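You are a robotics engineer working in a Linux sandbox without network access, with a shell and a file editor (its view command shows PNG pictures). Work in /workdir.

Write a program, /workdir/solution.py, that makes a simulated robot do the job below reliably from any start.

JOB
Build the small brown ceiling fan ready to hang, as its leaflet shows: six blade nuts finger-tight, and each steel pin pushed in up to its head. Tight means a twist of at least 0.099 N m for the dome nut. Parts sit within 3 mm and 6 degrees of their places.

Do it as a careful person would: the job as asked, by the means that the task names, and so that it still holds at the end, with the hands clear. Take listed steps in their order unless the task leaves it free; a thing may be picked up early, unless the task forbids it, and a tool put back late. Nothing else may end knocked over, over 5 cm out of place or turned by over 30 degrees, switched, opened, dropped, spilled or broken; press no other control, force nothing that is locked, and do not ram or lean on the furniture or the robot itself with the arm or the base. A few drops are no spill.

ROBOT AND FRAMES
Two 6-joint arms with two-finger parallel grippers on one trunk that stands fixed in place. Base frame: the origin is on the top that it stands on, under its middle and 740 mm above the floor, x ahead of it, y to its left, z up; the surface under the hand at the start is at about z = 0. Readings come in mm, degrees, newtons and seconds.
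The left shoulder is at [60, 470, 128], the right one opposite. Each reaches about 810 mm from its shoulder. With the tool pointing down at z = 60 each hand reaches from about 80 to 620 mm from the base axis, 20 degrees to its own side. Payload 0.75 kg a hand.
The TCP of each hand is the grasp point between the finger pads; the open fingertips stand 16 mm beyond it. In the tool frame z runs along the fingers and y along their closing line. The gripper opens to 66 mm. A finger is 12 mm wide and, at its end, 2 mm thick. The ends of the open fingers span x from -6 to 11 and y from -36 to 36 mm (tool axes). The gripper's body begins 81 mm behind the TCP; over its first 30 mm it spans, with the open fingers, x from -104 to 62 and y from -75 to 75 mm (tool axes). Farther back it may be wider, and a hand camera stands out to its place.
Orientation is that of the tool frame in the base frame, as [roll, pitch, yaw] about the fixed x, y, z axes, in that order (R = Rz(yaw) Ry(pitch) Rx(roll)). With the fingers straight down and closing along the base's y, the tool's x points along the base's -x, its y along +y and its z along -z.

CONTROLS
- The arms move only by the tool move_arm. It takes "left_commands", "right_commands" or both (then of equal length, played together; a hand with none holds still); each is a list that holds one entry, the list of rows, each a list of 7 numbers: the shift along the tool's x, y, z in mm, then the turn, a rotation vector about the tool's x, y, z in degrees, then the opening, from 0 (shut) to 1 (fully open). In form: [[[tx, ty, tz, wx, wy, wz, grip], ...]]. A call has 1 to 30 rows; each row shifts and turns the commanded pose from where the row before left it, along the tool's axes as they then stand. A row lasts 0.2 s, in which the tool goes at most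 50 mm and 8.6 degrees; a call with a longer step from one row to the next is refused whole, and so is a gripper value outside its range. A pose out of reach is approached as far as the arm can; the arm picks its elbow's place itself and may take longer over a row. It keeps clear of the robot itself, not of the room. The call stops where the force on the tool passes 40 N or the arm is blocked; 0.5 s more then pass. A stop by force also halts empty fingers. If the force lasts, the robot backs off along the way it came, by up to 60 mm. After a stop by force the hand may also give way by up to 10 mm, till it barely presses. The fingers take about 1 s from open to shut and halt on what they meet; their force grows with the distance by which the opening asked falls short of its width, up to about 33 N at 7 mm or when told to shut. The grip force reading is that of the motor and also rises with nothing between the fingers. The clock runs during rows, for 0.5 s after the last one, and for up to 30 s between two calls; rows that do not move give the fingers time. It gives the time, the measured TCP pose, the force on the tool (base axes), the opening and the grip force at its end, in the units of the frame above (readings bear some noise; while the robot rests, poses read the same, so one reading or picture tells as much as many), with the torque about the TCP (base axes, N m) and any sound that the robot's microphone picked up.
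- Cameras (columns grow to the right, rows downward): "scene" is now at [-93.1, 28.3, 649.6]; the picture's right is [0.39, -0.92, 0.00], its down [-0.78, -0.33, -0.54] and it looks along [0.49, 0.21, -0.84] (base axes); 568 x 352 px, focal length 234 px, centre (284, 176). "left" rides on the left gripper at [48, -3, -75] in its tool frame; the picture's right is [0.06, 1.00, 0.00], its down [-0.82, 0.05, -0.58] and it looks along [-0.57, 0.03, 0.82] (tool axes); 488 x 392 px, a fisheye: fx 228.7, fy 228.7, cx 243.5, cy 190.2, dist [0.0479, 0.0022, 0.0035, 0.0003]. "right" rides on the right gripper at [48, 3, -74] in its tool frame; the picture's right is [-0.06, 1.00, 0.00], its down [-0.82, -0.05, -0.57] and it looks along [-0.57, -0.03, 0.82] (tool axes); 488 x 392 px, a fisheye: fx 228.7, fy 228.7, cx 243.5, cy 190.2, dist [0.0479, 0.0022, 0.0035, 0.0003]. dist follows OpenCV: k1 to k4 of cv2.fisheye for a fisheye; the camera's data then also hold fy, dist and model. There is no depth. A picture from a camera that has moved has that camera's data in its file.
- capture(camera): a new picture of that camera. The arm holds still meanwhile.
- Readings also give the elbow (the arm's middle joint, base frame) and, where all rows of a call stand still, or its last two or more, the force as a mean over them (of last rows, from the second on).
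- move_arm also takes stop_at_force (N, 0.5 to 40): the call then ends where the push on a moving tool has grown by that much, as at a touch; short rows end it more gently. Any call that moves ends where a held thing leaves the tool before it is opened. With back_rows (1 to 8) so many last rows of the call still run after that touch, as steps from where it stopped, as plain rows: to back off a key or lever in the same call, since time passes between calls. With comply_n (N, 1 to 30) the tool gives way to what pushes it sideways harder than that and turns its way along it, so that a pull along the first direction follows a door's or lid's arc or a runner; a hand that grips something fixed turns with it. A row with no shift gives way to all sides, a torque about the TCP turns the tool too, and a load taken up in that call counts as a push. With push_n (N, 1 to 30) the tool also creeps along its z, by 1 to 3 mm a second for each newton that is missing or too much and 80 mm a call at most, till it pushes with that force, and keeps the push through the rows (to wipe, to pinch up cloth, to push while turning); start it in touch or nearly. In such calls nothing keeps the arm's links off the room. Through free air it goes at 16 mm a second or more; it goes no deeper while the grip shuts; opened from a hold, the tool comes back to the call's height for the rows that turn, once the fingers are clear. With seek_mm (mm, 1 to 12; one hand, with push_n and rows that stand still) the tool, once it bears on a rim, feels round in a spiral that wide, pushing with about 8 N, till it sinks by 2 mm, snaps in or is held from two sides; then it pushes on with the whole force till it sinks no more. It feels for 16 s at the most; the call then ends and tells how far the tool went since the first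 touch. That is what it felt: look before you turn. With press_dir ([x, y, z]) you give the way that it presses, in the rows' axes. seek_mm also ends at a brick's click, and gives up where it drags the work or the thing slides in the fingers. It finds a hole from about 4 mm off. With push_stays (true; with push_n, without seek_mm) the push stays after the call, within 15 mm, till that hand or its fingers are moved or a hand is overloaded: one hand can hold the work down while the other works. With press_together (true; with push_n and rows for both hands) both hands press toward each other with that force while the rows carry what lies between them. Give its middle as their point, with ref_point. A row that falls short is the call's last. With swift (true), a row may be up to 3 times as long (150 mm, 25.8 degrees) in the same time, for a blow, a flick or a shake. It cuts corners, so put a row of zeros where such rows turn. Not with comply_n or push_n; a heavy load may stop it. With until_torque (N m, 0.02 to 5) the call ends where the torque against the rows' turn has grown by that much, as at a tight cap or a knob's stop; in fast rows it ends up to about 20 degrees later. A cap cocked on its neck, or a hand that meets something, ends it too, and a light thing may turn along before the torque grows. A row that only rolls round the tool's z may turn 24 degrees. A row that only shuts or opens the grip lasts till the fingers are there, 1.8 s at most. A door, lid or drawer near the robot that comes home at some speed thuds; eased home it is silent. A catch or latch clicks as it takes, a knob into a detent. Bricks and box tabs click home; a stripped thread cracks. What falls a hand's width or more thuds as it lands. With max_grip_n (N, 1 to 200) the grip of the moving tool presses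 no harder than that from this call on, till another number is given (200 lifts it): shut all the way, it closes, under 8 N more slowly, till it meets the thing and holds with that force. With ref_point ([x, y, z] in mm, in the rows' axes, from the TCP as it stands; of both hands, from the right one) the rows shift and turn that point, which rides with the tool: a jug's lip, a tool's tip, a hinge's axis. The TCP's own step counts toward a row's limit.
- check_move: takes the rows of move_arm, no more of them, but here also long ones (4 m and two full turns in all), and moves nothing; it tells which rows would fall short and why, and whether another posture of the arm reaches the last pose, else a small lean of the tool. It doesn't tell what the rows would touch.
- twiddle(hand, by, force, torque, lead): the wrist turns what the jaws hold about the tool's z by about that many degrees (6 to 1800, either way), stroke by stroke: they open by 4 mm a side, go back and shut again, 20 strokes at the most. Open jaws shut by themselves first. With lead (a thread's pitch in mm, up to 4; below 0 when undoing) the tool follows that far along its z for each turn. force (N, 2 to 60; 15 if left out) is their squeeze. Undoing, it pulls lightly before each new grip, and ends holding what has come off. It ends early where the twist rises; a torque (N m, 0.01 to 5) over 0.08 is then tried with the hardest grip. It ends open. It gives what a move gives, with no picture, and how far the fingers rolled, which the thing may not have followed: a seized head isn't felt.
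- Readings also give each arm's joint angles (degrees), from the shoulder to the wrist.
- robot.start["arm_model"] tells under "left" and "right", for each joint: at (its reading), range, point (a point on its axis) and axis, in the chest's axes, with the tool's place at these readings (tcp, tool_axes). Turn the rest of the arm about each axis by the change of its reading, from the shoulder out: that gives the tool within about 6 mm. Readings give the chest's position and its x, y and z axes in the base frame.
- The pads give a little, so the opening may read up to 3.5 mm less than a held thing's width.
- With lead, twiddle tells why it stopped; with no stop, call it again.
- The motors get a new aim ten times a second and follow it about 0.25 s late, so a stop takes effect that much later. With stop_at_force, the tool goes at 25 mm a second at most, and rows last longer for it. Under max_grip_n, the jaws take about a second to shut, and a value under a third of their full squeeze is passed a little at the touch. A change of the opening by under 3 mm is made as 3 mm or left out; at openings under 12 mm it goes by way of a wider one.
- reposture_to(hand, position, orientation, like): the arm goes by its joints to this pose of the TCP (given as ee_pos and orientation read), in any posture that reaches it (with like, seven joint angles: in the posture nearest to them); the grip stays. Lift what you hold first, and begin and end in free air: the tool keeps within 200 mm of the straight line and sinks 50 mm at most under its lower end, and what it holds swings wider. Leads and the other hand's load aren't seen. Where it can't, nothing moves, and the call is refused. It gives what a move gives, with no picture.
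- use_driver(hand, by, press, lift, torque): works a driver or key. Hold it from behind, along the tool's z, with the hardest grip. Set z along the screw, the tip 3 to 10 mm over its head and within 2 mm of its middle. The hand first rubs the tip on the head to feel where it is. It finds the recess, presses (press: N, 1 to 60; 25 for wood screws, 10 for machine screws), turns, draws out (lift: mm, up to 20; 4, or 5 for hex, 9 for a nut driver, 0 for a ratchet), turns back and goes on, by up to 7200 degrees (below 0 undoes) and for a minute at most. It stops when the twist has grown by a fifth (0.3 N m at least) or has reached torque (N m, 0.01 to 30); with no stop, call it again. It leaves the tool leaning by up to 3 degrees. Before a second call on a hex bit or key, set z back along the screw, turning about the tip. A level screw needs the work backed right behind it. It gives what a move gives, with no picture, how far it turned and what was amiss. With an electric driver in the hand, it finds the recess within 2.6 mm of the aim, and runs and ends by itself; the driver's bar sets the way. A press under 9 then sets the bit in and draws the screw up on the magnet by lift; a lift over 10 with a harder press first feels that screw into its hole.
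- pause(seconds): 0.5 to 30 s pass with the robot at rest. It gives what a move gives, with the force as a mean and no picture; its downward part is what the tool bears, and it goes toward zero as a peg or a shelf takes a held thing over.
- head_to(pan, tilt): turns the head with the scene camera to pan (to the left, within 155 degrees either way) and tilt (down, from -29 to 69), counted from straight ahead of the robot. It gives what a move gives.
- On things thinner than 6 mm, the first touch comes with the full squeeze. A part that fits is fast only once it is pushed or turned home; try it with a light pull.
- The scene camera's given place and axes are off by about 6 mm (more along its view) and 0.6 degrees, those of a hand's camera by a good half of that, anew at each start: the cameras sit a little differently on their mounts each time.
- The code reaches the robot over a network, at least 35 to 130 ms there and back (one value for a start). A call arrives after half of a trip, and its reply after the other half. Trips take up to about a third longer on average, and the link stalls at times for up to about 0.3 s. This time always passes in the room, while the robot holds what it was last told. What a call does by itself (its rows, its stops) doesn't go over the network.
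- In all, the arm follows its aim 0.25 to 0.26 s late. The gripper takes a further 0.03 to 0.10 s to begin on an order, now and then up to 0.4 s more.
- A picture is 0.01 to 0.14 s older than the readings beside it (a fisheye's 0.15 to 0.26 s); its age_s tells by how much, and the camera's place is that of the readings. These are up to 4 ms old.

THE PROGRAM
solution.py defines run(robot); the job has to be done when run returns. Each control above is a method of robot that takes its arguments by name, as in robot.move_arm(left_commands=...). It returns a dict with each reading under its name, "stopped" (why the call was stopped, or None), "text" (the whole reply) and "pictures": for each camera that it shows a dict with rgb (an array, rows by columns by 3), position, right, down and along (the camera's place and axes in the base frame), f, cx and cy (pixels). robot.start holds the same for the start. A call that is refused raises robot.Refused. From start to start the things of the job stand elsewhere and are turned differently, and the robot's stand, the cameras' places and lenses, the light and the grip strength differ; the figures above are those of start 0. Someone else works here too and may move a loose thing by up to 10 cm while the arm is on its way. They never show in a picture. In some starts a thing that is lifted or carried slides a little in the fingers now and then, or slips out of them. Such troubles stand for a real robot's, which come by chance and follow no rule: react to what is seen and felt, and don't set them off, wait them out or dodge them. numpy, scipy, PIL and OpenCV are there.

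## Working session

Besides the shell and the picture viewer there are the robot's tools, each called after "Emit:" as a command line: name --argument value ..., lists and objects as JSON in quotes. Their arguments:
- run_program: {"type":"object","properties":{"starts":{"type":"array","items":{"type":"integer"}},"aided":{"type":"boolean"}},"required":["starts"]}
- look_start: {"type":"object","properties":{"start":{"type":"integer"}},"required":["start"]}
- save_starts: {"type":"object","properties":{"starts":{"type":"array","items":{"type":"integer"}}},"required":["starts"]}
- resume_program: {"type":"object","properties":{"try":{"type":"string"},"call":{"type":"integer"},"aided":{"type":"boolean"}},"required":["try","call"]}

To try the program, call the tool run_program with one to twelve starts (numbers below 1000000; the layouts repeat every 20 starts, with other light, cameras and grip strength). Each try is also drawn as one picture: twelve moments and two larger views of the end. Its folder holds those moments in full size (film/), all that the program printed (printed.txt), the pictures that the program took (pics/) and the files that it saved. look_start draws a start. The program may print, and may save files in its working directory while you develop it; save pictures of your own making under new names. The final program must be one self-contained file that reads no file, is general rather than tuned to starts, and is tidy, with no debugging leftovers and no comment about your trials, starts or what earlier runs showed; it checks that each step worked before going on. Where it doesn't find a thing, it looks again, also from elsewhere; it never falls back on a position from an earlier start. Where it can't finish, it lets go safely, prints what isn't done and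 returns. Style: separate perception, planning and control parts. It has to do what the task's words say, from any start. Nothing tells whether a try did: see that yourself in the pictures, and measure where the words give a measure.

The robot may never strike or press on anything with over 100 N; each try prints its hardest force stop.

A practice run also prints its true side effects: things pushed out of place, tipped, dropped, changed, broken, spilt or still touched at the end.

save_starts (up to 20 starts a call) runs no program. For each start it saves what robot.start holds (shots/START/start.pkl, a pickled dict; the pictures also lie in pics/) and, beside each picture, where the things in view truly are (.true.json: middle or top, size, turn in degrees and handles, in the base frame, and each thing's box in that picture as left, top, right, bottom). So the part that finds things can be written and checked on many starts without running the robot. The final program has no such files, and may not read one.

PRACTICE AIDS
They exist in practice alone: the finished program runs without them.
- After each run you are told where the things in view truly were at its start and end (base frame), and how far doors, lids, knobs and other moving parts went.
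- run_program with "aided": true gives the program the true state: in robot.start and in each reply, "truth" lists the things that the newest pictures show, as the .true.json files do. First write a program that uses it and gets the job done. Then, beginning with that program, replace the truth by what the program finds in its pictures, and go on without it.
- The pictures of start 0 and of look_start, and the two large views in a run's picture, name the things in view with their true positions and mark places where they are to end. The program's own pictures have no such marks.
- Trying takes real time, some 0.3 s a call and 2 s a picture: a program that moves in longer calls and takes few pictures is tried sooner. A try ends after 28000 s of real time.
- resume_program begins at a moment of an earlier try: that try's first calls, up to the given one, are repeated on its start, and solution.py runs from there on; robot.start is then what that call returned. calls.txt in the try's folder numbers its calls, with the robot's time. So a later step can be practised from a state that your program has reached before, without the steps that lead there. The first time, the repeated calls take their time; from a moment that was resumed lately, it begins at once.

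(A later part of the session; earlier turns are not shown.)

```bash
cd /workdir && cat src/e_scene.py src/h_control.py
```

```text
# ======================================================================================
# Perception: finding the parts on the table
# ======================================================================================

TABLE_AREA = (90.0, 620.0, -420.0, 540.0)
LEAST_MERIT = {PIN: 1.25, NUT: 1.15, SHACKLE: 0.7}


class Thing:
    """A part and where it is. It is loose until it is fitted to the fan, and firm once it has no play there."""

    def __init__(self, kind, T):
        self.kind, self.T, self.fitted, self.firm = kind, T, False, False
        self.play = np.zeros((6, 6))

    @property
    def middle(self):
        return apply(self.T, self.kind.middle)


def on_table(T, place, yaw, height=0.6, tilt=0.4):
    """A guess for a resting part, with the doubt about its place and its heading."""
    return T, spread([place, place, height, tilt, tilt, yaw], pose(T[:3, 3]), T)


def level(T):
    """The nearest pose that stands upright on the table."""
    return shift(T[0, 3], T[1, 3]) @ turn(z=heading(T[:3, 0]))


def blockers_of(things):
    return np.vstack([np.zeros((0, 3, 3))] + [apply(t.T, t.kind.mesh.triangles) for t in things])


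def lumps_of(things):
    return [(lump, t.T) for t in things for lump in t.kind.lumps]


def around(point, reach):
    return (max(point[0] - reach, TABLE_AREA[0]), min(point[0] + reach, TABLE_AREA[1]),
            max(point[1] - reach, TABLE_AREA[2]), min(point[1] + reach, TABLE_AREA[3]))


class TableMap:
    """Several views laid flat on levels over the table, without the lumps that are known already."""

    def __init__(self, views, lumps, area, step, border):
        self.views, self.step, self.border = views, step, int(border / step) + 2
        self.xs, self.ys = (np.arange(low - self.border * step, high + self.border * step, step)
                            for low, high in (area[:2], area[2:]))
        self.layers, self.masks = {}, [view.free.copy() for view in views]
        for view, mask in zip(views, self.masks):
            for lump, T in lumps:
                points = apply(T, lump.skin)
                ahead = points[unit(points - view.eye) @ view.T[:3, 2] > 0.2]
                if len(ahead) > 2:
                    blank(mask, view.project(ahead), 3)

    def layer(self, paint, z):
        """How much each place on that level looks like the paint, and how well it is seen."""
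        if (paint, z) not in self.layers:
            points = np.dstack(np.broadcast_arrays(self.xs[:, None], self.ys, z))
            total = seen = 0
            for view, mask in zip(self.views, self.masks):
                k = view.pixels(view.project(points))
                weight = mask.ravel()[k] * 400.0 / np.linalg.norm(points - view.eye, axis=2)
                total, seen = total + weight * view.paint(paint).ravel()[k], seen + weight
            self.layers[paint, z] = np.float32([total, seen]) / np.float32(seen + 0.1)
        return self.layers[paint, z]

    def mean(self, paint, points):
        total, b = 0, self.border
        for x, y, z in points:
            i, j = round(x / self.step), round(y / self.step)
            layer = self.layer(paint, 2 * self.step * round(z / self.step / 2))
            total = total + layer[:, b + i:len(self.xs) - b + i, b + j:len(self.ys) - b + j]
        return total[0] / np.maximum(total[1], 0.6 * len(points))

    def peaks(self, kind, rest, period, count):
        """The poses at which a part's paint fills its inside and stops at its border."""
        skin = apply(rest, kind.skin)
        directions = drum((1, 0), sides=12)
        halo = skin[(skin @ directions.T).argmax(0)] + max(6.0, 2 * self.step) * directions
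        halo[:, 2] = apply(rest, kind.core)[:, 2].mean()
        oblong = np.ptp(skin[:, :2], axis=0).max() > 1.7 * np.ptp(skin[:, :2], axis=0).min()
        yaws = np.arange(0, period, 6 if kind.radius > 60 else 15) if oblong else [0]
        scores = []
        for yaw in yaws:
            sides = np.array([self.mean(kind.paint, side) for side in apply(turn(z=yaw), halo).reshape(4, 3, 3)])
            inside = self.mean(kind.paint, apply(turn(z=yaw) @ rest, kind.core))
            scores.append(inside - 0.5 * sides.mean(0) - 0.5 * sides.max(0))
        scores = np.array(scores)
        best = blurred(scores.max(0), 0.7)
        size = 2 * int(0.4 * np.ptp(skin[:, :2], axis=0).min() / self.step) + 3
        tops = np.argwhere((best >= cv2.dilate(best, np.ones((size, size)))) & (best > 0.05))
        tops = sorted(tops, key=lambda ij: -best[tuple(ij)])[:count]
        return [(best[i, j], shift(self.xs[i + self.border], self.ys[j + self.border])
                 @ turn(z=yaws[scores[:, i, j].argmax()]) @ rest, oblong) for i, j in tops]


def best_views(views, kind, T, blockers, count):
    """The views that show most of a part, from near enough to tell it from other things."""
    views = [view for view in views if distance(view.T, T) < 330 + 6.5 * kind.radius]
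    sizes = [len(o) * o.spacing for o in (Outline(view, kind.mesh, T, blockers, 80) for view in views)]
    return [views[k] for k in np.argsort(sizes)[::-1][:count] if sizes[k] > 12]


def turned(T, yaw, about=None):
    """T turned about an upright line through a point, or through its origin."""
    about = T[:3, 3] if about is None else about
    return pose(about) @ turn(z=yaw) @ pose(-about) @ T


def headings(kind, T, period, oblong, place):
    """Guesses that cover the headings which a part found at about T may have."""
    if not period:
        return [on_table(T, place, 0.1)]
    yaws = np.arange(0, period, 180 if oblong else 15)
    return [on_table(turned(T, yaw, apply(T, kind.middle)), place, 6) for yaw in yaws]


def overlaps(kind, T, things):
    core = apply(T, kind.core)
    return any(((apply(inv(t.T), core) @ lump.planes[:, :3].T + lump.planes[:, 3]).max(1) < 1).mean() > 0.3
               for t in things for lump in t.kind.lumps)


def detect(kind, views, known, count, area=TABLE_AREA, fixtures=()):
    """Up to count parts of a kind that rest within an area; each comes with its fit and its holder."""
    step = 4.0 if kind.radius > 40 else 2.0
    table = TableMap(views, lumps_of(known) + list(fixtures), area, step, np.abs(kind.skin).max() + 25)
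    blockers, found = blockers_of(known), []
    for rest, period, holder in RESTS[kind]:
        for score, T, oblong in table.peaks(kind, rest, period, 2 * count + 3):
            chosen = best_views(views, kind, T, blockers, 3)
            if chosen:
                result = fit(kind.mesh, headings(kind, T, period, oblong, step + 1.5), chosen, blockers)
                result.merit = result.support + 0.5 * result.contrast + 0.5 * score
                base = level(result.T @ inv(rest))
                result.T, result.holder = base @ rest, [(lump, base) for lump in holder]
                found.append(result)
    taken, results = list(known), []
    for result in sorted(found, key=lambda r: -r.merit):
        if len(results) < count and result.merit > LEAST_MERIT.get(kind, 0.95) and not overlaps(kind, result.T, taken):
            taken.append(Thing(kind, result.T))
            results.append(result)
    return results


def drilled(T, holes, views, yaws):
    """T turned by that one of the yaws which lays its y along some cross holes: pairs of height and barrel radius."""
    disc = np.vstack([drum((1.2, 0), sides=4), drum((2.6, 0), sides=8)])

    def plainness(yaw):
        total = 0.0
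        for (height, barrel), side, view in itertools.product(holes, (-1, 1), views):
            X = T @ turn(z=yaw)
            mouth = apply(X, np.c_[disc[:, 0], side * np.sqrt(barrel ** 2 - disc[:, 0] ** 2), height + disc[:, 1]])
            sight = view.eye - mouth.mean(0)
            if angle_between(sight, side * X[:3, 1]) < 68 and view.shows(mouth).all():
                colours = lookup(view.colour(), view.project(mouth + np.outer((0, -7, 7), X[:3, 2])[:, None]))
                contrast = np.linalg.norm((colours[1:] - colours[0]) * (3, 1.5, 1), axis=2).min(0)
                total += np.minimum(contrast, 0.8).mean() / np.linalg.norm(sight)
        return total
    return T @ turn(z=max(yaws, key=plainness))


def find_backdrop(view):
    """Lumps for the leaflet and the other pale boards that stand behind the parts, leaning back."""
    xs, lumps = np.arange(330, 900, 4), []
    for y in np.arange(TABLE_AREA[2], 440, 30):
        points = brick(xs, y + np.arange(0, 31, 10), [0]).reshape(len(xs), -1, 3)
        pale = lookup(np.maximum(view.paint(STEEL), view.paint(CREAM)), view.project(points))
        onward = cv2.blur(pale, (1, 25), anchor=(0, 0))
        hits = ((pale > 0.6) & (onward > 0.7)).any(1)
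        if hits.any():
            x = xs[hits.argmax()] - 3
            corners = [(x + dx, y + dy, z) for dx, z in ((0, 0), (200, 0), (115, 310), (200, 310)) for dy in (0, 30)]
            lumps.append((Lump(np.array(corners, float), 100), np.eye(4)))
    return lumps


# ======================================================================================
# Control of one arm
# ======================================================================================

class Arm:
    """Moves an arm by its calibrated pose, and takes its pictures.

    Weight and friction hold each joint until its aim is some way ahead of it. The arm keeps that lead in its commands,
    on the side toward which the joint is to go. What its model lacks, as under a load, it learns as a bias.
    """

    FRICTION, FRICTION_PER_NM = np.array([0.14, 0.22, 0.42, 0.15, 0.21, 0.18]), np.array([0, 0.06, 0, 0, 0, 0])
    SAG, SAG_PER_NM = np.array([0, 0.18, 0, 0, 0, 0]), np.array([0, 0.09, 0.1, 0.6, 0.33, 0])
    SCATTER, WRIST_STIFFNESS = 0.14, 0.135

    def __init__(self, robot, side):
        self.robot, self.side = robot, side
        self.chain = Chain(robot.start, side)
        picture = robot.start["pictures"][side]
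        self.calibration = Calibration(self.chain, inv(read_pose(robot.start, side)) @ given_pose(picture))
        self.planner = Planner(self.calibration)
        self.tint = View(picture, given_pose(picture)).table_colour()
        self.grip = 1.0
        self.carry(None)
        self.note(robot.start)
        self.guess_aim()
        self.home = self.q.copy()

    def carry(self, hold):
        self.hold, self.bias = hold, np.zeros(6)
        self.doubt = np.full(6, 0.1 if hold is None else 0.5 if hold.thing.kind is ROD else 0.15) ** 2

    def note(self, reply):
        self.reply = reply
        joints = self.chain.angles(reply[self.side + "_joint angles"])
        self.q = self.chain.solve(read_pose(reply, self.side), joints)
        if self.q is None:
            self.q = joints
        self.width = reply[self.side + "_gripper_width"]

    @property
    def tool(self):
        return self.calibration.tool(self.q)

    @property
    def at_home(self):
        return np.abs(self.q - self.home).max() < 5

    def lead(self, q, sides=0):
        loads = self.chain.loads(q)
        friction = self.FRICTION + self.FRICTION_PER_NM * np.abs(loads)
        return sides * friction - self.SAG - self.SAG_PER_NM * loads + self.bias

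    def guess_aim(self):
        """The robot has set the aim itself, to where the arm was."""
        self.aim, self.sure = self.q + np.clip(0, self.lead(self.q, -1), self.lead(self.q, 1)), False

    def fix_aim(self):
        """Give the guessed aim as a pose, so that the steps of later rows add to a known one."""
        T = self.chain.tool(self.aim)
        angles = Rotation.from_matrix(T[:3, :3]).as_euler("xyz", degrees=True)
        with contextlib.suppress(self.robot.Refused):
            self.note(self.robot.reposture_to(hand=self.side, position=T[:3, 3].tolist(), orientation=angles.tolist(),
                                              like=self.chain.readings(self.aim)))
            self.sure = not self.reply["stopped"]

    def view_of(self, picture, q, width):
        tool = self.calibration.tool(q)
        view = View(picture, tool @ self.calibration.mount(), self.tint)
        view.mask_fingers(tool, width)
        view.shot = picture, q, width
        return view

    def look(self):
        return self.view_of(self.robot.capture(camera=self.side)["pictures"][self.side], self.q, self.width)

    def send(self, aims, rest=2, **options):
        """Command the aims in turn, one row each; tells whether the arm was stopped on the way."""
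        rows, ends, last = [], [], self.chain.tool(self.aim)
        for aim in list(aims) + [aims[-1] if len(aims) else self.aim] * rest:
            goal = self.chain.tool(aim)
            step = difference(last, goal)
            n = int(max(np.linalg.norm(step[:3]) / 48, np.linalg.norm(step[3:]) / 8.4)) + 1
            parts = [blend(last, goal, k / n) for k in range(n + 1)]
            rows += [[*map(float, difference(a, b)), float(self.grip)] for a, b in zip(parts, parts[1:])]
            ends += [aim] * n
            last = goal
        for k in range(0, len(rows), 30):
            self.note(self.robot.move_arm(**{self.side + "_commands": [rows[k:k + 30]]}, **options))
            self.aim = ends[k:k + 30][-1]
            if self.reply["stopped"] or any("out of reach" in key for key in self.reply):
                self.guess_aim()
                return True
        return False

    def follow(self, path, rest=1, touching=False, **options):
        """Go through postures. Unless the hand may be touching something, a stop is a trouble."""
        path = np.vstack([self.q, path])
        spans = np.ptp(path, axis=0)
        due, sides, aims = path[0], np.zeros(6), []
        for q in path[1:]:
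            moving = (np.abs(q - due) > 0.02) & (spans > 0.12)
            sides = np.where(moving, np.sign(q - due), sides)
            if not aims:
                aims.append(due + self.lead(due, sides))
            due = np.where(moving, q, due)
            aims.append(due + self.lead(due, sides))
        stopped = self.send(aims, rest, **options)
        if stopped and not touching:
            raise Trouble(f"the {self.side} arm was stopped: {self.reply['stopped'] or 'out of reach'}")
        if not touching:
            self.learn(due - self.q, spans)
        return stopped

    def learn(self, short, spans):
        """Adjust the bias of the joints that moved by how far they fell short."""
        moved_, noise = spans > 0.25, (1.2 * self.SCATTER) ** 2
        self.doubt = self.doubt + 0.02 ** 2 + min(0.002 * spans.max(), 0.1) ** 2
        self.doubt = np.where(moved_, np.maximum(self.doubt, short ** 2 / 6 - noise), self.doubt)
        gain = moved_ * self.doubt / (self.doubt + noise)
        self.bias, self.doubt = np.clip(self.bias + gain * short, -1.5, 1.5), (1 - gain) * self.doubt

    def travel(self, route):
        if not self.sure:
            self.fix_aim()
        for a, b in zip(route, route[1:]):
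            tools = [self.chain.tool(q) for q in np.linspace(a, b, 9)]
            steps = np.array([difference(A, B) for A, B in zip(tools, tools[1:])])
            rows = 8 * max(np.linalg.norm(steps[:, :3], axis=1).max() / 40,
                           np.linalg.norm(steps[:, 3:], axis=1).max() / 7.8)
            self.follow([a + (b - a) * s for s in eased(rows)], rest=1 if b is route[-1] else 0)

    def postures(self, goal, step):
        start, q, path = self.tool, self.q, []
        for s in eased(max(distance(start, goal) / step, np.linalg.norm(difference(start, goal)[3:]) / 4)):
            q = self.calibration.solve(blend(start, goal, s), q)
            if q is None:
                raise Trouble("a pose is out of reach")
            path.append(q)
        return path

    def line(self, goal, step=12.0, **options):
        return self.follow(self.postures(goal, step), **options)

    def settle(self, goal, point, away, within=0.5, slack=0.7, tries=7):
        """Bring a point that rides with the tool to its place, with some slack along the way away from it."""
        weights = np.diag([1, 1, 1, 0.8, 0.8, 0.5])
        weights[:3, :3] -= slack * np.outer(unit(away), unit(away))

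        def miss(q):
            T = self.calibration.tool(q)
            return weights @ np.r_[apply(goal, point) - apply(T, point), rotvec(goal[:3, :3] @ T[:3, :3].T)]

        for k in range(tries):
            error = miss(self.q)
            off = np.linalg.norm(error[:3])
            if off < within * (1 + 0.15 * k) and np.linalg.norm(error[3:]) < 0.4 + within:
                break
            if k > 1 and off > 3.5:
                raise Trouble(f"the {self.side} hand is held back")
            J = np.array([(error - miss(self.q + step)) / 0.01 for step in 0.01 * np.eye(6)]).T
            self.follow([self.q + self.cheapest_step(J, error)])
        return np.linalg.norm(miss(self.q)[:3])

    def cheapest_step(self, J, error):
        """The joints' step against an error. A joint stays put if its friction would add more error than it saves."""
        best = (np.inf, None)
        for chosen in list(itertools.product((False, True), repeat=6))[1:]:
            k, step = np.array(chosen), np.zeros(6)
            step[k] = np.linalg.solve(J[:, k].T @ J[:, k] + 0.01 * np.eye(k.sum()), J[:, k].T @ error)
            cost = ((error - J @ step) ** 2).sum() + ((J[:, k] * self.SCATTER) ** 2).sum()
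            best = min(best, (cost, step), key=lambda pair: pair[0])
        return best[1]

    def relax(self):
        """Stop pressing: aim at where the arm is."""
        self.send([self.q + self.lead(self.q)], rest=0)

    def roll(self, angle, width=None, rate=24.0, rest=0, **options):
        """Turn the last joint alone, after setting the fingers. Tells whether it was stopped."""
        rows, n = [], int(abs(angle) / rate) + 1
        if width is not None:
            self.grip = width / FULL_OPENING
            rows.append([0.0] * 6 + [self.grip])
        rows += [[0.0] * 5 + [float(angle / n), self.grip]] * n + [[0.0] * 6 + [self.grip]] * rest
        self.note(self.robot.move_arm(**{self.side + "_commands": [rows]}, **options))
        self.aim = self.aim + angle * np.eye(6)[5]
        if self.reply["stopped"]:
            self.guess_aim()
        return bool(self.reply["stopped"])

    @property
    def twist(self):
        """The torque with which the last joint drives, friction included, in N m."""
        return self.WRIST_STIFFNESS * (self.aim[5] - self.q[5])

    def open_to(self, width, **options):
        self.grip = float(np.clip(width / FULL_OPENING, 0, 1))
        self.send([], rest=1, **options)
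        return self.width


def eased(rows):
    """Fractions of a way, one for each row, that start and end gently."""
    n = int(np.ceil(rows))
    speeds = np.ones(max(n, 1)) if n < 4 else np.r_[0.35, 0.7, np.ones(n - 2), 0.65, 0.3]
    return np.cumsum(speeds) / speeds.sum()
```

```bash
cd /workdir && cat src/c_vision.py src/d_chain.py
```

```text
# ======================================================================================
# Perception: pictures, and the fitting of shapes to their edges
# ======================================================================================

def given_pose(picture):
    axes = np.array([picture["right"], picture["down"], picture["along"]], float).T
    return pose(picture["position"], Rotation.from_matrix(axes).as_matrix())


def blurred(image, sigma):
    return cv2.GaussianBlur(image, (0, 0), sigma)


def lookup(image, uv):
    """An image's values at places between its pixels; uv has the shape rows x columns x 2."""
    uv = uv.astype(np.float32)
    return cv2.remap(image, uv[..., 0], uv[..., 1], cv2.INTER_LINEAR, borderMode=cv2.BORDER_REPLICATE)


def blank(mask, uv, border):
    """Clear the convex hull of some pixels, and a border round it."""
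    outline = cv2.convexHull(np.rint(np.clip(uv, -2000, 2000)).astype(np.int32))
    cv2.fillConvexPoly(mask, outline, 0)
    cv2.polylines(mask, [outline], True, 0, border)


class View:
    """A picture with its lens, the camera's pose T, and the mask of pixels that show the room."""

    def __init__(self, picture, T, tint=None):
        self.rgb, self.T = np.asarray(picture["rgb"]), T
        self.focal = np.array([picture["f"], picture.get("fy", picture["f"])])
        self.centre = np.array([picture["cx"], picture["cy"]])
        self.dist = picture.get("dist")
        self.size = np.array(self.rgb.shape[1::-1])
        self.free = np.zeros(self.rgb.shape[:2], np.uint8)
        self.free[3:-3, 3:-3] = 1
        if self.dist is not None:
            corners = cv2.connectedComponents((blurred(self.rgb.max(2), 2) < 12).astype(np.uint8))[1]
            rim = np.isin(corners, [k for k in corners[[0, 0, -1, -1], [0, -1, 0, -1]] if k])
            rows, columns = np.indices(rim.shape)
            rim &= np.hypot(columns - self.centre[0], rows - self.centre[1]) > 0.5 * self.size[0]
            self.free[cv2.dilate(rim.astype(np.uint8), np.ones((13, 13))) > 0] = 0
        self.tint, self.table = tint, None

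    @property
    def eye(self):
        return self.T[:3, 3]

    def bend(self, angle):
        k, s = self.dist, angle * angle
        return 1 + s * (k[0] + s * (k[1] + s * (k[2] + s * k[3])))

    def project(self, points):
        q = (points - self.eye) @ self.T[:3, :3]
        if self.dist is None:
            return self.centre + self.focal * q[..., :2] / np.maximum(q[..., 2:], 1e-3)
        r = np.maximum(np.hypot(q[..., :1], q[..., 1:2]), 1e-9)
        angle = np.arctan2(r, q[..., 2:])
        return self.centre + self.focal * q[..., :2] * angle * self.bend(np.minimum(angle, 1.5)) / r

    def rays(self, uv):
        q = (np.asarray(uv, float) - self.centre) / self.focal
        if self.dist is None:
            return unit(np.concatenate([q, 1 + 0 * q[..., :1]], -1)) @ self.T[:3, :3].T
        r = angle = np.linalg.norm(q, axis=-1, keepdims=True)
        for _ in range(8):
            angle = r / self.bend(angle)
        return np.concatenate([unit(q) * np.sin(angle), np.cos(angle)], -1) @ self.T[:3, :3].T

    def on_level(self, uv, z=0.0):
        d = self.rays(uv)
        return self.eye + d * (z - self.eye[2]) / np.minimum(d[..., 2:], -1e-3)

    def pixels(self, uv):
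        """Flat indices of the nearest pixels; those outside go to the masked border."""
        u = np.clip(np.rint(uv), 0, self.size - 1).astype(np.int32)
        return u[..., 1] * self.size[0] + u[..., 0]

    def shows(self, points):
        return self.free.ravel()[self.pixels(self.project(points))] > 0

    def mask_fingers(self, tool, width):
        s = np.linspace(0, 1, 5)[:, None, None, None]
        for side in (-1, 1):
            corners = apply(tool, finger_corners(width, side))
            for a, b in zip(corners, corners[1:]):
                rings = np.stack([a, b])
                uv = self.project(rings + s * (np.roll(rings, 1, 1) - rings)).reshape(-1, 2)
                blank(self.free, uv, 5)

    @lru_cache(6)
    def smooth(self):
        return blurred(self.rgb.astype(np.float32), 0.6)

    @lru_cache(6)
    def colour(self):
        """Redness, yellowness and brightness, as logarithms."""
        r, g, b = np.moveaxis(np.log(blurred(self.rgb.astype(np.float32), 0.8) + 4), 2, 0)
        return np.dstack([r - g, g - b, g])

    def table_colour(self):
        """The median colour of the table top in front of the robot."""
        grid = brick(np.arange(130, 530, 8), np.arange(-500, 500, 8), [0])
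        seen = self.colour().reshape(-1, 3)[self.pixels(self.project(grid[self.shows(grid)]))]
        if self.tint is not None:
            seen = seen[np.abs(seen[:, :2] - self.tint[:2]).max(1) < 0.05]
        return np.median(seen, axis=0) if len(seen) > 40 else self.tint

    @lru_cache(40)
    def paint(self, paint):
        """For each pixel, from 0 to 1, how much it looks like that paint."""
        if self.table is None:
            self.table = self.table_colour()
        tint = self.table if self.tint is None else self.tint
        red, yellow, light = np.moveaxis(self.colour() - np.float32([*tint[:2], self.table[2]]), 2, 0)
        return {BROWN: lambda: ramp(red - 0.2 * yellow, 0.04, 0.12) * ramp(yellow, 0.4, 0.28),
                BRASS: lambda: ramp(yellow - 0.5 * np.maximum(red, 0), 0.15, 0.35),
                STEEL: lambda: ramp(-red - yellow, 0.08, 0.22) * ramp(light, -1.1, -0.7),
                BLACK: lambda: ramp(-red - yellow, 0.02, 0.15) * ramp(light, -0.35, -0.7),
                CREAM: lambda: ramp(light, 0.15, 0.4) * ramp(red, -0.02, -0.08),
                SHADE: lambda: ramp(light, -0.5, -1.3)}[paint]().astype(np.float32)

    @lru_cache(20)
    def edges(self):
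        """Strength of the edges at each pixel, up to 127, for eight directions of their normals."""
        image = self.colour() * np.float32([3, 1.5, 1])
        gx, gy = (cv2.Sobel(image, cv2.CV_32F, *order, scale=0.125) for order in ((1, 0), (0, 1)))
        xx, xy, yy = (np.einsum("ijk,ijk->ij", a, b) for a, b in ((gx, gx), (gx, gy), (gy, gy)))
        slopes = [np.sqrt(np.abs(xx * c * c + 2 * xy * c * s + yy * s * s))
                  for c, s in drum((1, 0), sides=16)[:8, :2].astype(np.float32)]
        excess = [np.maximum(slopes[k] - 1.3 * slopes[k - 4] - 0.008, 0) for k in range(8)]
        return [np.uint8(127.4 * e / (e + 0.04)) for e in excess]

    @lru_cache(16)
    def edges_within(self, reach):
        """The same for edges within reach of each pixel, less what is usual round it."""
        kernel = cv2.getStructuringElement(cv2.MORPH_ELLIPSE, (2 * reach - 1,) * 2)
        wide = [cv2.dilate(e, kernel) for e in self.edges()]
        return np.stack([np.int8((e - np.float32(0.6) * cv2.blur(e, (10 * reach + 5,) * 2)) * self.free).ravel()
                         for e in wide])


def hidden(eye, points, triangles):
    """Which of the points lie behind one of the triangles."""
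    t, d = (triangles - eye).astype(np.float32), (points - eye).astype(np.float32)
    if not len(t) or not len(d):
        return np.zeros(len(d), bool)
    axis = unit(unit(d).mean(0))
    cone = np.arccos(np.clip(unit(d) @ axis, -1, 1).min())
    centres, sizes = t.mean(1), np.linalg.norm(t - t.mean(1, keepdims=True), axis=2).max(1)
    ranges = np.linalg.norm(centres, axis=1)
    off = np.arccos(np.clip(centres @ axis / ranges, -1, 1)) - np.arcsin(np.minimum(sizes / ranges, 1))
    normals = np.cross(t[:, 1] - t[:, 0], t[:, 2] - t[:, 0])
    depths = (normals * t[:, 0]).sum(1)
    keep = (depths < 0) & ((off < cone) | (sizes > ranges))
    t, behind = t[keep], d @ normals[keep].T < depths[keep]
    for i in range(3):
        behind &= d @ np.cross(t[:, i - 1], t[:, i]).T <= 0
    return behind.any(1)


class Outline:
    """Points along those edges of a mesh that a view shows, with outward normals in the picture."""

    def __init__(self, view, mesh, T, blockers, most=400):
        self.view = view
        eye = apply(inv(T), view.eye)
        e = mesh.edges
        sight = unit(eye - (e[:, :3] + e[:, 3:6]) / 2)
        f1, f2 = (e[:, 6:9] * sight).sum(1), (e[:, 9:12] * sight).sum(1)
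        marks = e[:, 12] == Mesh.MARK
        rims = ((f1 > 0) != (f2 > 0)) & ~marks
        keep = np.where(marks, f1 > 0.25, rims | (e[:, 12] == Mesh.CREASE) & (f1 > 0))
        e, sight, marks, rims = e[keep], sight[keep], marks[keep], rims[keep]
        a, b = apply(T, e[:, :3]), apply(T, e[:, 3:6])
        ends = np.r_[0, np.cumsum(np.minimum(np.linalg.norm(view.project(a) - view.project(b), axis=1), 600))]
        self.spacing = max(2.0, ends[-1] / most / 2)
        s = np.arange(self.spacing / 2, ends[-1], self.spacing)
        i = np.searchsorted(ends, s) - 1
        points = a[i] + ((s - ends[i]) / (ends[i + 1] - ends[i]))[:, None] * (b[i] - a[i])
        inside = view.shows(points)
        i, points = i[inside], points[inside]
        R = T[:3, :3]
        lift = np.where(marks[:, None], e[:, 6:9], unit(e[:, 6:9] + e[:, 9:12]))
        lifted = points + (0.25 * lift + 0.4 * sight)[i] @ R.T
        seen = ~hidden(view.eye, lifted, np.vstack([apply(T, mesh.triangles), blockers]))
        i, points = i[seen], points[seen]
        uv = view.project(points)
        along = unit(view.project(points + 0.05 * unit(b - a)[i]) - uv)
        outward = view.project(points + 0.05 * np.where(marks[:, None], e[:, 9:12], lift)[i] @ R.T) - uv
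        normals = along[:, ::-1] * (-1, 1)
        self.normals = normals * np.where((normals * outward).sum(1) < 0, -1, 1)[:, None]
        self.local, self.paints = apply(inv(T), points), e[i, 13].astype(int)
        self.rims, self.borders = rims[i], (rims | marks)[i]

    def __len__(self):
        return len(self.local)

    def slopes(self, T):
        """The points' pixels, and how these move as the pose is nudged."""
        uv = self.view.project(apply(T, self.local))
        moves = [self.view.project(apply(nudged(T, step), self.local)) - uv for step in 0.01 * np.eye(6)]
        return uv, np.stack(moves, -1) / 0.01

    def contrast(self, uv, gap):
        """How much more of its paint lies inside than outside each border point."""
        result = np.zeros(uv.shape[:-1], np.float32)
        for paint in np.unique(self.paints[self.borders]):
            k = self.borders & (self.paints == paint)
            image, step = self.view.paint(paint).ravel(), gap * self.normals[k]
            result[..., k] = (image[self.view.pixels(uv[..., k, :] - step)]
                              - image[self.view.pixels(uv[..., k, :] + step)])
        return result

    def crossings(self, uv, reach):
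        """Offsets along the normals at which the picture has edges, and the strengths of these."""
        s = np.arange(-reach - 1, reach + 1.01, 0.5)
        line = uv[:, None] + s[:, None] * self.normals[:, None]
        along = self.normals[:, None, ::-1] * (-1, 1)
        profile = sum(lookup(self.view.smooth(), line + k * along) for k in (-1, 0, 1)) / 3
        slope = np.linalg.norm(profile[:, 2:] - profile[:, :-2], axis=2)
        left, mid, right = slope[:, :-2], slope[:, 1:-1], slope[:, 2:]
        offsets = s[2:-2] + 0.25 * np.clip((left - right) / np.minimum(left - 2 * mid + right, -1e-6), -1, 1)
        relative = np.maximum(mid - 1.5, 0) / (profile[:, 2:-2].mean(2) + 25)
        strengths = ((mid > left) & (mid >= right)) * relative ** 2 / (relative ** 2 + 0.07 ** 2)
        gain = self.contrast(np.moveaxis(line[:, 2:-2], 1, 0), 2.0).T
        return offsets, strengths * np.where(self.borders[:, None], 0.75 + 0.35 * gain, 0.6)


class Fit:
    """A fitted pose with its covariance, and how well the pictures bear it out."""

    def __init__(self, T, C, information=None, support=0.0, count=0, score=0.0, contrast=0.0):
        self.T, self.C, self.information = T, C, information
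        self.support, self.count, self.score, self.contrast = support, count, score, contrast


def outlines(views, mesh, T, blockers, most=400):
    found = [Outline(view, mesh, T, blockers, most) for view in views]
    return [o for o in found if len(o) >= 6]


def search(mesh, T, C, views, blockers, keep):
    """The best few poses on a grid over all that the covariance C allows, with the grid's step in pixels."""
    found = outlines(views, mesh, T, blockers, 160)
    if not found:
        return [], 0
    slopes = [o.slopes(T) for o in found]
    values, vectors = np.linalg.eigh(C)
    root = vectors * np.sqrt(np.maximum(values, 0))
    across = np.vstack([np.einsum("ni,nij->nj", o.normals, J) for o, (_, J) in zip(found, slopes)]) @ root
    powers, axes = np.linalg.eigh(2 * across.T @ across / len(across))
    pixels = np.sqrt(np.maximum(powers, 1e-9))
    if pixels.max() < 1.2:
        return [(0.0, T)], 1
    for reach in (1, 2, 3, 4, 6, 8, 12):
        counts = np.rint(2.4 * pixels / (reach + 1.2) - 0.2)
        if np.prod(2 * counts + 1) * len(across) < 2.5e6:
            break
    ranges = [np.arange(-n, n + 1) * (reach + 1.2) / p for n, p in zip(counts, pixels)]
    grid = np.stack(np.meshgrid(*ranges), -1).reshape(-1, 6)
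    grid = grid[(grid ** 2).sum(1) < 8]
    steps = grid @ (root @ axes).T
    scores = -0.01 * (grid ** 2).sum(1)
    for o, (uv, J) in zip(found, slopes):
        places = np.float32(uv) + (np.float32(steps) @ np.float32(J.reshape(-1, 6).T)).reshape(len(steps), -1, 2)
        bins = np.rint(np.arctan2(o.normals[:, 1], o.normals[:, 0]) * 8 / np.pi).astype(int) % 8
        edges = o.view.edges_within(reach)[bins, o.view.pixels(places)] / np.float32(127)
        scores += (edges + 0.4 * o.contrast(places, reach + 1.5)).sum(1) / len(across)
    best = []
    while len(best) < keep and scores.max() > (0.7 * best[0][0] if best else -9):
        k = scores.argmax()
        best.append((scores[k], nudged(T, steps[k])))
        scores[np.linalg.norm((grid - grid[k]) * pixels, axis=1) < 1.9 * (reach + 1.2)] = -9
    return best, reach


def refine(mesh, T, guess, C, views, blockers, widths):
    """Draw the pose T to the nearest edges, within ever fewer pixels. The last unknown is the edges' swell."""
    prior = np.diag(np.full(7, 1 / 0.25 ** 2))
    prior[:6, :6] = np.linalg.inv(C + 1e-6 * np.eye(6))
    for width in widths:
        found = outlines(views, mesh, T, blockers)
        if not found:
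            return Fit(guess, C)
        rows, offsets, strengths, contrasts = [], [], [], []
        for o in found:
            uv, J = o.slopes(T)
            rows.append(np.c_[np.einsum("ni,nij->nj", o.normals, J), o.borders])
            crossing, strength = o.crossings(uv, np.ceil(2.5 * width))
            offsets.append(crossing), strengths.append(strength), contrasts.append(o.contrast(uv, 2.0)[o.rims])
        A, offsets, strengths = np.vstack(rows), np.vstack(offsets), np.vstack(strengths)
        trust = min(1.0, 150 / len(A)) / 0.5 ** 2
        away, step = np.r_[difference(guess, T), 0], np.zeros(7)
        for sigma in width * np.array([1, 1, 0.85, 0.7, 0.7, 0.7]):
            weights = strengths * np.exp(-0.5 * ((offsets - (A @ step)[:, None]) / sigma) ** 2)
            total = weights.sum(1)
            aims = (weights * offsets).sum(1) / (total + 1e-9)
            w = trust * total / (total + 0.25) / max(1.0, sigma)
            H = A.T @ (w[:, None] * A)
            step = np.linalg.solve(H + prior, A.T @ (w * aims) - prior @ away)
        T = nudged(T, step[:6])
    near = (strengths * np.exp(-0.5 * ((offsets - (A @ step)[:, None]) / 0.8) ** 2)).max(1)
    borders = A[:, 6] > 0
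    support = float(np.minimum(near[borders] / 0.5, 1).mean()) if borders.any() else 0.0
    contrasts = np.concatenate(contrasts)
    contrast = float(contrasts.mean()) if len(contrasts) else 0.0
    surprise = (away + step) @ prior @ (away + step)
    information = H[:6, :6] - np.outer(H[:6, 6], H[:6, 6]) / (H[6, 6] + prior[6, 6])
    return Fit(T, np.linalg.inv(information + prior[:6, :6]), information, support, len(A),
               near.mean() + 0.2 * contrast - 0.003 * surprise, contrast)


def fit(mesh, guesses, views, blockers=None, keep=2):
    """The pose of a mesh that best suits the views, near one of the guesses: pairs of pose and covariance."""
    blockers = np.zeros((0, 3, 3)) if blockers is None else blockers
    starts = []
    for guess, C in guesses:
        best, reach = search(mesh, guess, C, views, blockers, keep)
        starts += [(score, T, guess, C, reach) for score, T in best]
    results = [Fit(*guesses[0])]
    for _, T, guess, C, reach in sorted(starts, key=lambda s: -s[0])[:keep + (len(guesses) > 1)]:
        widths = [reach + 1.0] * (1 + (reach > 2)) + [2.0] * (reach > 1) + [1.3, 0.9]
        results.append(refine(mesh, T, guess, C, views, blockers, widths))
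    return max(results, key=lambda r: r.score if r.count else -9.0)


# ======================================================================================
# Kinematics of an arm, and its calibration against things that its camera sees
# ======================================================================================

MOUNT_ERROR = (3.0, 3.0, 6.0, 0.4, 0.4, 0.4)


def hinge(axis, angle):
    c, s = np.cos(np.radians(angle)), np.sin(np.radians(angle))
    i, j = (axis + 1) % 3, (axis + 2) % 3
    T = np.eye(4)
    T[i, i], T[i, j], T[j, i], T[j, j] = c, -s, s, c
    return T


def read_pose(reply, side):
    return pose(reply[side + "_ee_pos"],
                Rotation.from_euler("xyz", reply[side + "_orientation"], degrees=True).as_matrix())


class Chain:
    """Six joints with a spherical wrist. At zero angles the arm stands upright."""

    AXES = (2, 1, 1, 2, 1, 2)

    def __init__(self, start, side):
        model = start["arm_model"][side]
        self.used = [i for i, (low, high) in enumerate(model["range"]) if high > low]
        at, points, axes, ranges = (np.array(model[key], float)[self.used] for key in ("at", "point", "axis", "range"))
        self.shoulder = points[1] + np.array([0, 0, start["chest position"][2]])
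        self.signs, self.links = np.ones(6), []
        joints = [points[1], points[1], points[2], points[2], points[4], points[4]]
        T = np.eye(4)
        for i, axis in enumerate(self.AXES):
            self.links.append(pose(apply(inv(T), joints[i])))
            self.signs[i] = np.sign(T[:3, axis] @ axes[i])
            T = T @ self.links[i] @ hinge(axis, self.signs[i] * at[i])
        self.hand = inv(T) @ pose(model["tcp"], np.array(model["tool_axes"], float).T)
        self.hand = pose(self.hand[2, 3] * EZ, rot(heading(self.hand[:3, 0]) * EZ))
        self.upper, self.fore = self.links[2][[0, 2], 3], self.links[4][2, 3]
        self.links[0], self.links[4] = pose(self.shoulder), shift(z=self.fore)
        self.links[2] = shift(self.upper[0], 0, self.upper[1])
        self.limits = np.sort(ranges * self.signs[:, None], axis=1)

    def angles(self, readings):
        return np.array(readings, float)[self.used] * self.signs

    def readings(self, q):
        result = np.zeros(7)
        result[self.used] = q * self.signs
        return result.tolist()

    def frames(self, q):
        result, T = [], np.eye(4)
        for link, axis, angle in zip(self.links, self.AXES, q):
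            T = T @ link @ hinge(axis, angle)
            result.append(T)
        return result + [T @ self.hand]

    def tool(self, q):
        return self.frames(q)[-1]

    def solve(self, T, near=None):
        """Joint angles for a tool pose, elbow up; with the wrist bent forward, or else nearest to near."""
        flange = T @ inv(self.hand)
        d = flange[:3, 3] - self.shoulder
        out, length, upper = np.hypot(d[0], d[1]), np.linalg.norm(d), np.linalg.norm(self.upper)
        cosine = (upper ** 2 + length ** 2 - self.fore ** 2) / (2 * upper * length)
        if abs(cosine) > 1:
            return None
        slope = np.arctan2(out, d[2]) - np.arccos(cosine)
        fore = np.degrees(np.arctan2(out - upper * np.sin(slope), d[2] - upper * np.cos(slope))) % 360
        lift = np.degrees(slope - np.arctan2(*self.upper))
        M = (hinge(2, heading(d)) @ hinge(1, fore))[:3, :3].T @ flange[:3, :3]
        roll, bend = heading(M[:, 2]), np.degrees(np.arccos(np.clip(M[2, 2], -1, 1)))
        twist = heading((hinge(2, roll) @ hinge(1, bend))[:3, :3].T @ M[:, 0])
        q = np.array([heading(d), lift, fore - lift, roll, bend, twist])
        if near is None:
            return q
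        options = [near + wrap(o - near) for o in (q, q + (0, 0, 0, 180, -2 * bend, 180))]
        return min(options, key=lambda o: np.abs(o - near).sum())

    def loads(self, q):
        """Rough torques of the arm's own weight on its joints, in N m."""
        F = self.frames(q)
        masses = [((F[1][:3, 3] + F[2][:3, 3]) / 2, 1.2, 2), ((F[2][:3, 3] + F[4][:3, 3]) / 2, 1.4, 3),
                  (apply(F[6], (-5, 0, -120)), 0.9, 6)]
        torques = np.zeros(6)
        for point, mass, joints in masses:
            for j in range(1, joints):
                lever, axis = point - F[j][:3, 3], F[j][:3, self.AXES[j]]
                torques[j] += 0.00981 * mass * (lever[0] * axis[1] - lever[1] * axis[0])
        return torques


def fit_fingers(picture, mount, tint):
    """The tool's pose in the axes of its camera, from the fingers' edges in a picture at full opening."""
    rows = []
    for side in (-1, 1):
        p = (FINGER_EDGES + (0, FULL_OPENING / 2, 0)) * (1, side, 1)
        for a, b, s, t, out in ((0, 1, 0.1, 0.9, (0, -side, 1)), (1, 2, 0.02, 0.85, (0, -side, 0)),
                                (0, 4, 0.03, 0.6, (1, side, 1))):
            rows.append([*(p[a] + s * (p[b] - p[a])), *(p[a] + t * (p[b] - p[a])), *unit((1, 0, -1)), *unit(out),
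                         Mesh.MARK, BLACK])
    view, guess = View(picture, np.eye(4), tint), inv(mount)
    view.table = tint
    return fit(Mesh(edges=np.array(rows)), [(guess, spread(MOUNT_ERROR, np.eye(4), guess))], [view], keep=4)


class Calibration:
    """Where a hand truly is for given joint readings.

    The unknowns are an offset for each joint, the error of the camera's mount, the place and heading of a landmark
    on the table that the camera has seen from several sides, and the tilt of the arm's foot. The base moves the
    whole arm, by that tilt and so that it agrees with the other arm about the landmark.
    """

    SIGMAS = np.r_[1, 1, 1, 3, 3, 3, MOUNT_ERROR, 15, 15, 10, 0.4, 0.4]

    def __init__(self, chain, mount):
        self.chain, self.given_mount = chain, mount
        self.x, self.C = np.zeros(len(self.SIGMAS)), np.diag(self.SIGMAS ** 2)
        self.base, self.anchor, self.fingers, self.sightings = np.eye(4), np.eye(4), None, []

    def frames(self, q):
        return self.base @ np.array(self.chain.frames(q + self.x[:6]))

    def tool(self, q):
        return self.frames(q)[-1]

    def solve(self, T, near=None):
        true = self.chain.solve(inv(self.base) @ T, near)
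        return None if true is None else true - self.x[:6]

    def mount(self, x=None):
        return nudged(self.given_mount, (self.x if x is None else x)[6:12])

    def landmark(self, x=None):
        x = self.x if x is None else x
        return self.anchor @ shift(x[12], x[13]) @ hinge(2, x[14])

    def foot(self, x):
        under = self.chain.shoulder * (1, 1, 0)
        return pose(under) @ hinge(0, x[15]) @ hinge(1, x[16]) @ pose(-under)

    def predicted(self, q, x):
        """The landmark's pose in the camera's axes."""
        return inv(self.foot(x) @ self.chain.tool(q + x[:6]) @ self.mount(x)) @ self.landmark(x)

    def doubt(self, q):
        """Covariance of the landmark's pose as the camera should see it."""
        seen = self.predicted(q, self.x)
        J = np.array([difference(seen, self.predicted(q, self.x + step)) / 0.01
                      for step in 0.01 * np.eye(len(self.x))]).T
        return J @ self.C @ J.T + self.noise(seen)

    @staticmethod
    def noise(seen):
        return spread([0.3] * 3 + [0.1] * 3, np.eye(4), seen)

    @staticmethod
    def whitener(found, extra):
        return np.linalg.cholesky(np.linalg.inv(np.linalg.inv(found.information + 1e-4 * np.eye(6)) + extra)).T

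    def see_fingers(self, found):
        self.fingers = found.T, self.whitener(found, spread([0.4] * 3 + [0.3] * 3))
        self.update()

    def see_landmark(self, q, camera, found):
        seen = inv(camera) @ found.T
        self.sightings.append((q, seen, self.whitener(found, self.noise(seen))))
        self.update()

    def residuals(self, x):
        blocks = [W @ difference(seen, self.predicted(q, x)) for q, seen, W in self.sightings]
        if self.fingers:
            blocks.append(self.fingers[1] @ difference(self.fingers[0], inv(self.mount(x))))
        return np.array(blocks)

    def update(self):
        for k in range(4):
            r = self.residuals(self.x)
            w = np.repeat(1 / (1 + (r ** 2).sum(1) / 15), 6) ** (k / 3)
            J = np.array([(self.residuals(self.x + step) - r).ravel() / 0.01 for step in 0.01 * np.eye(len(self.x))]).T
            self.C = np.linalg.inv(J.T @ (w[:, None] * J) + np.diag(self.SIGMAS ** -2))
            self.x = self.x - self.C @ (J.T @ (w * r.ravel()) + self.x / self.SIGMAS ** 2)
        self.base = self.foot(self.x)
```

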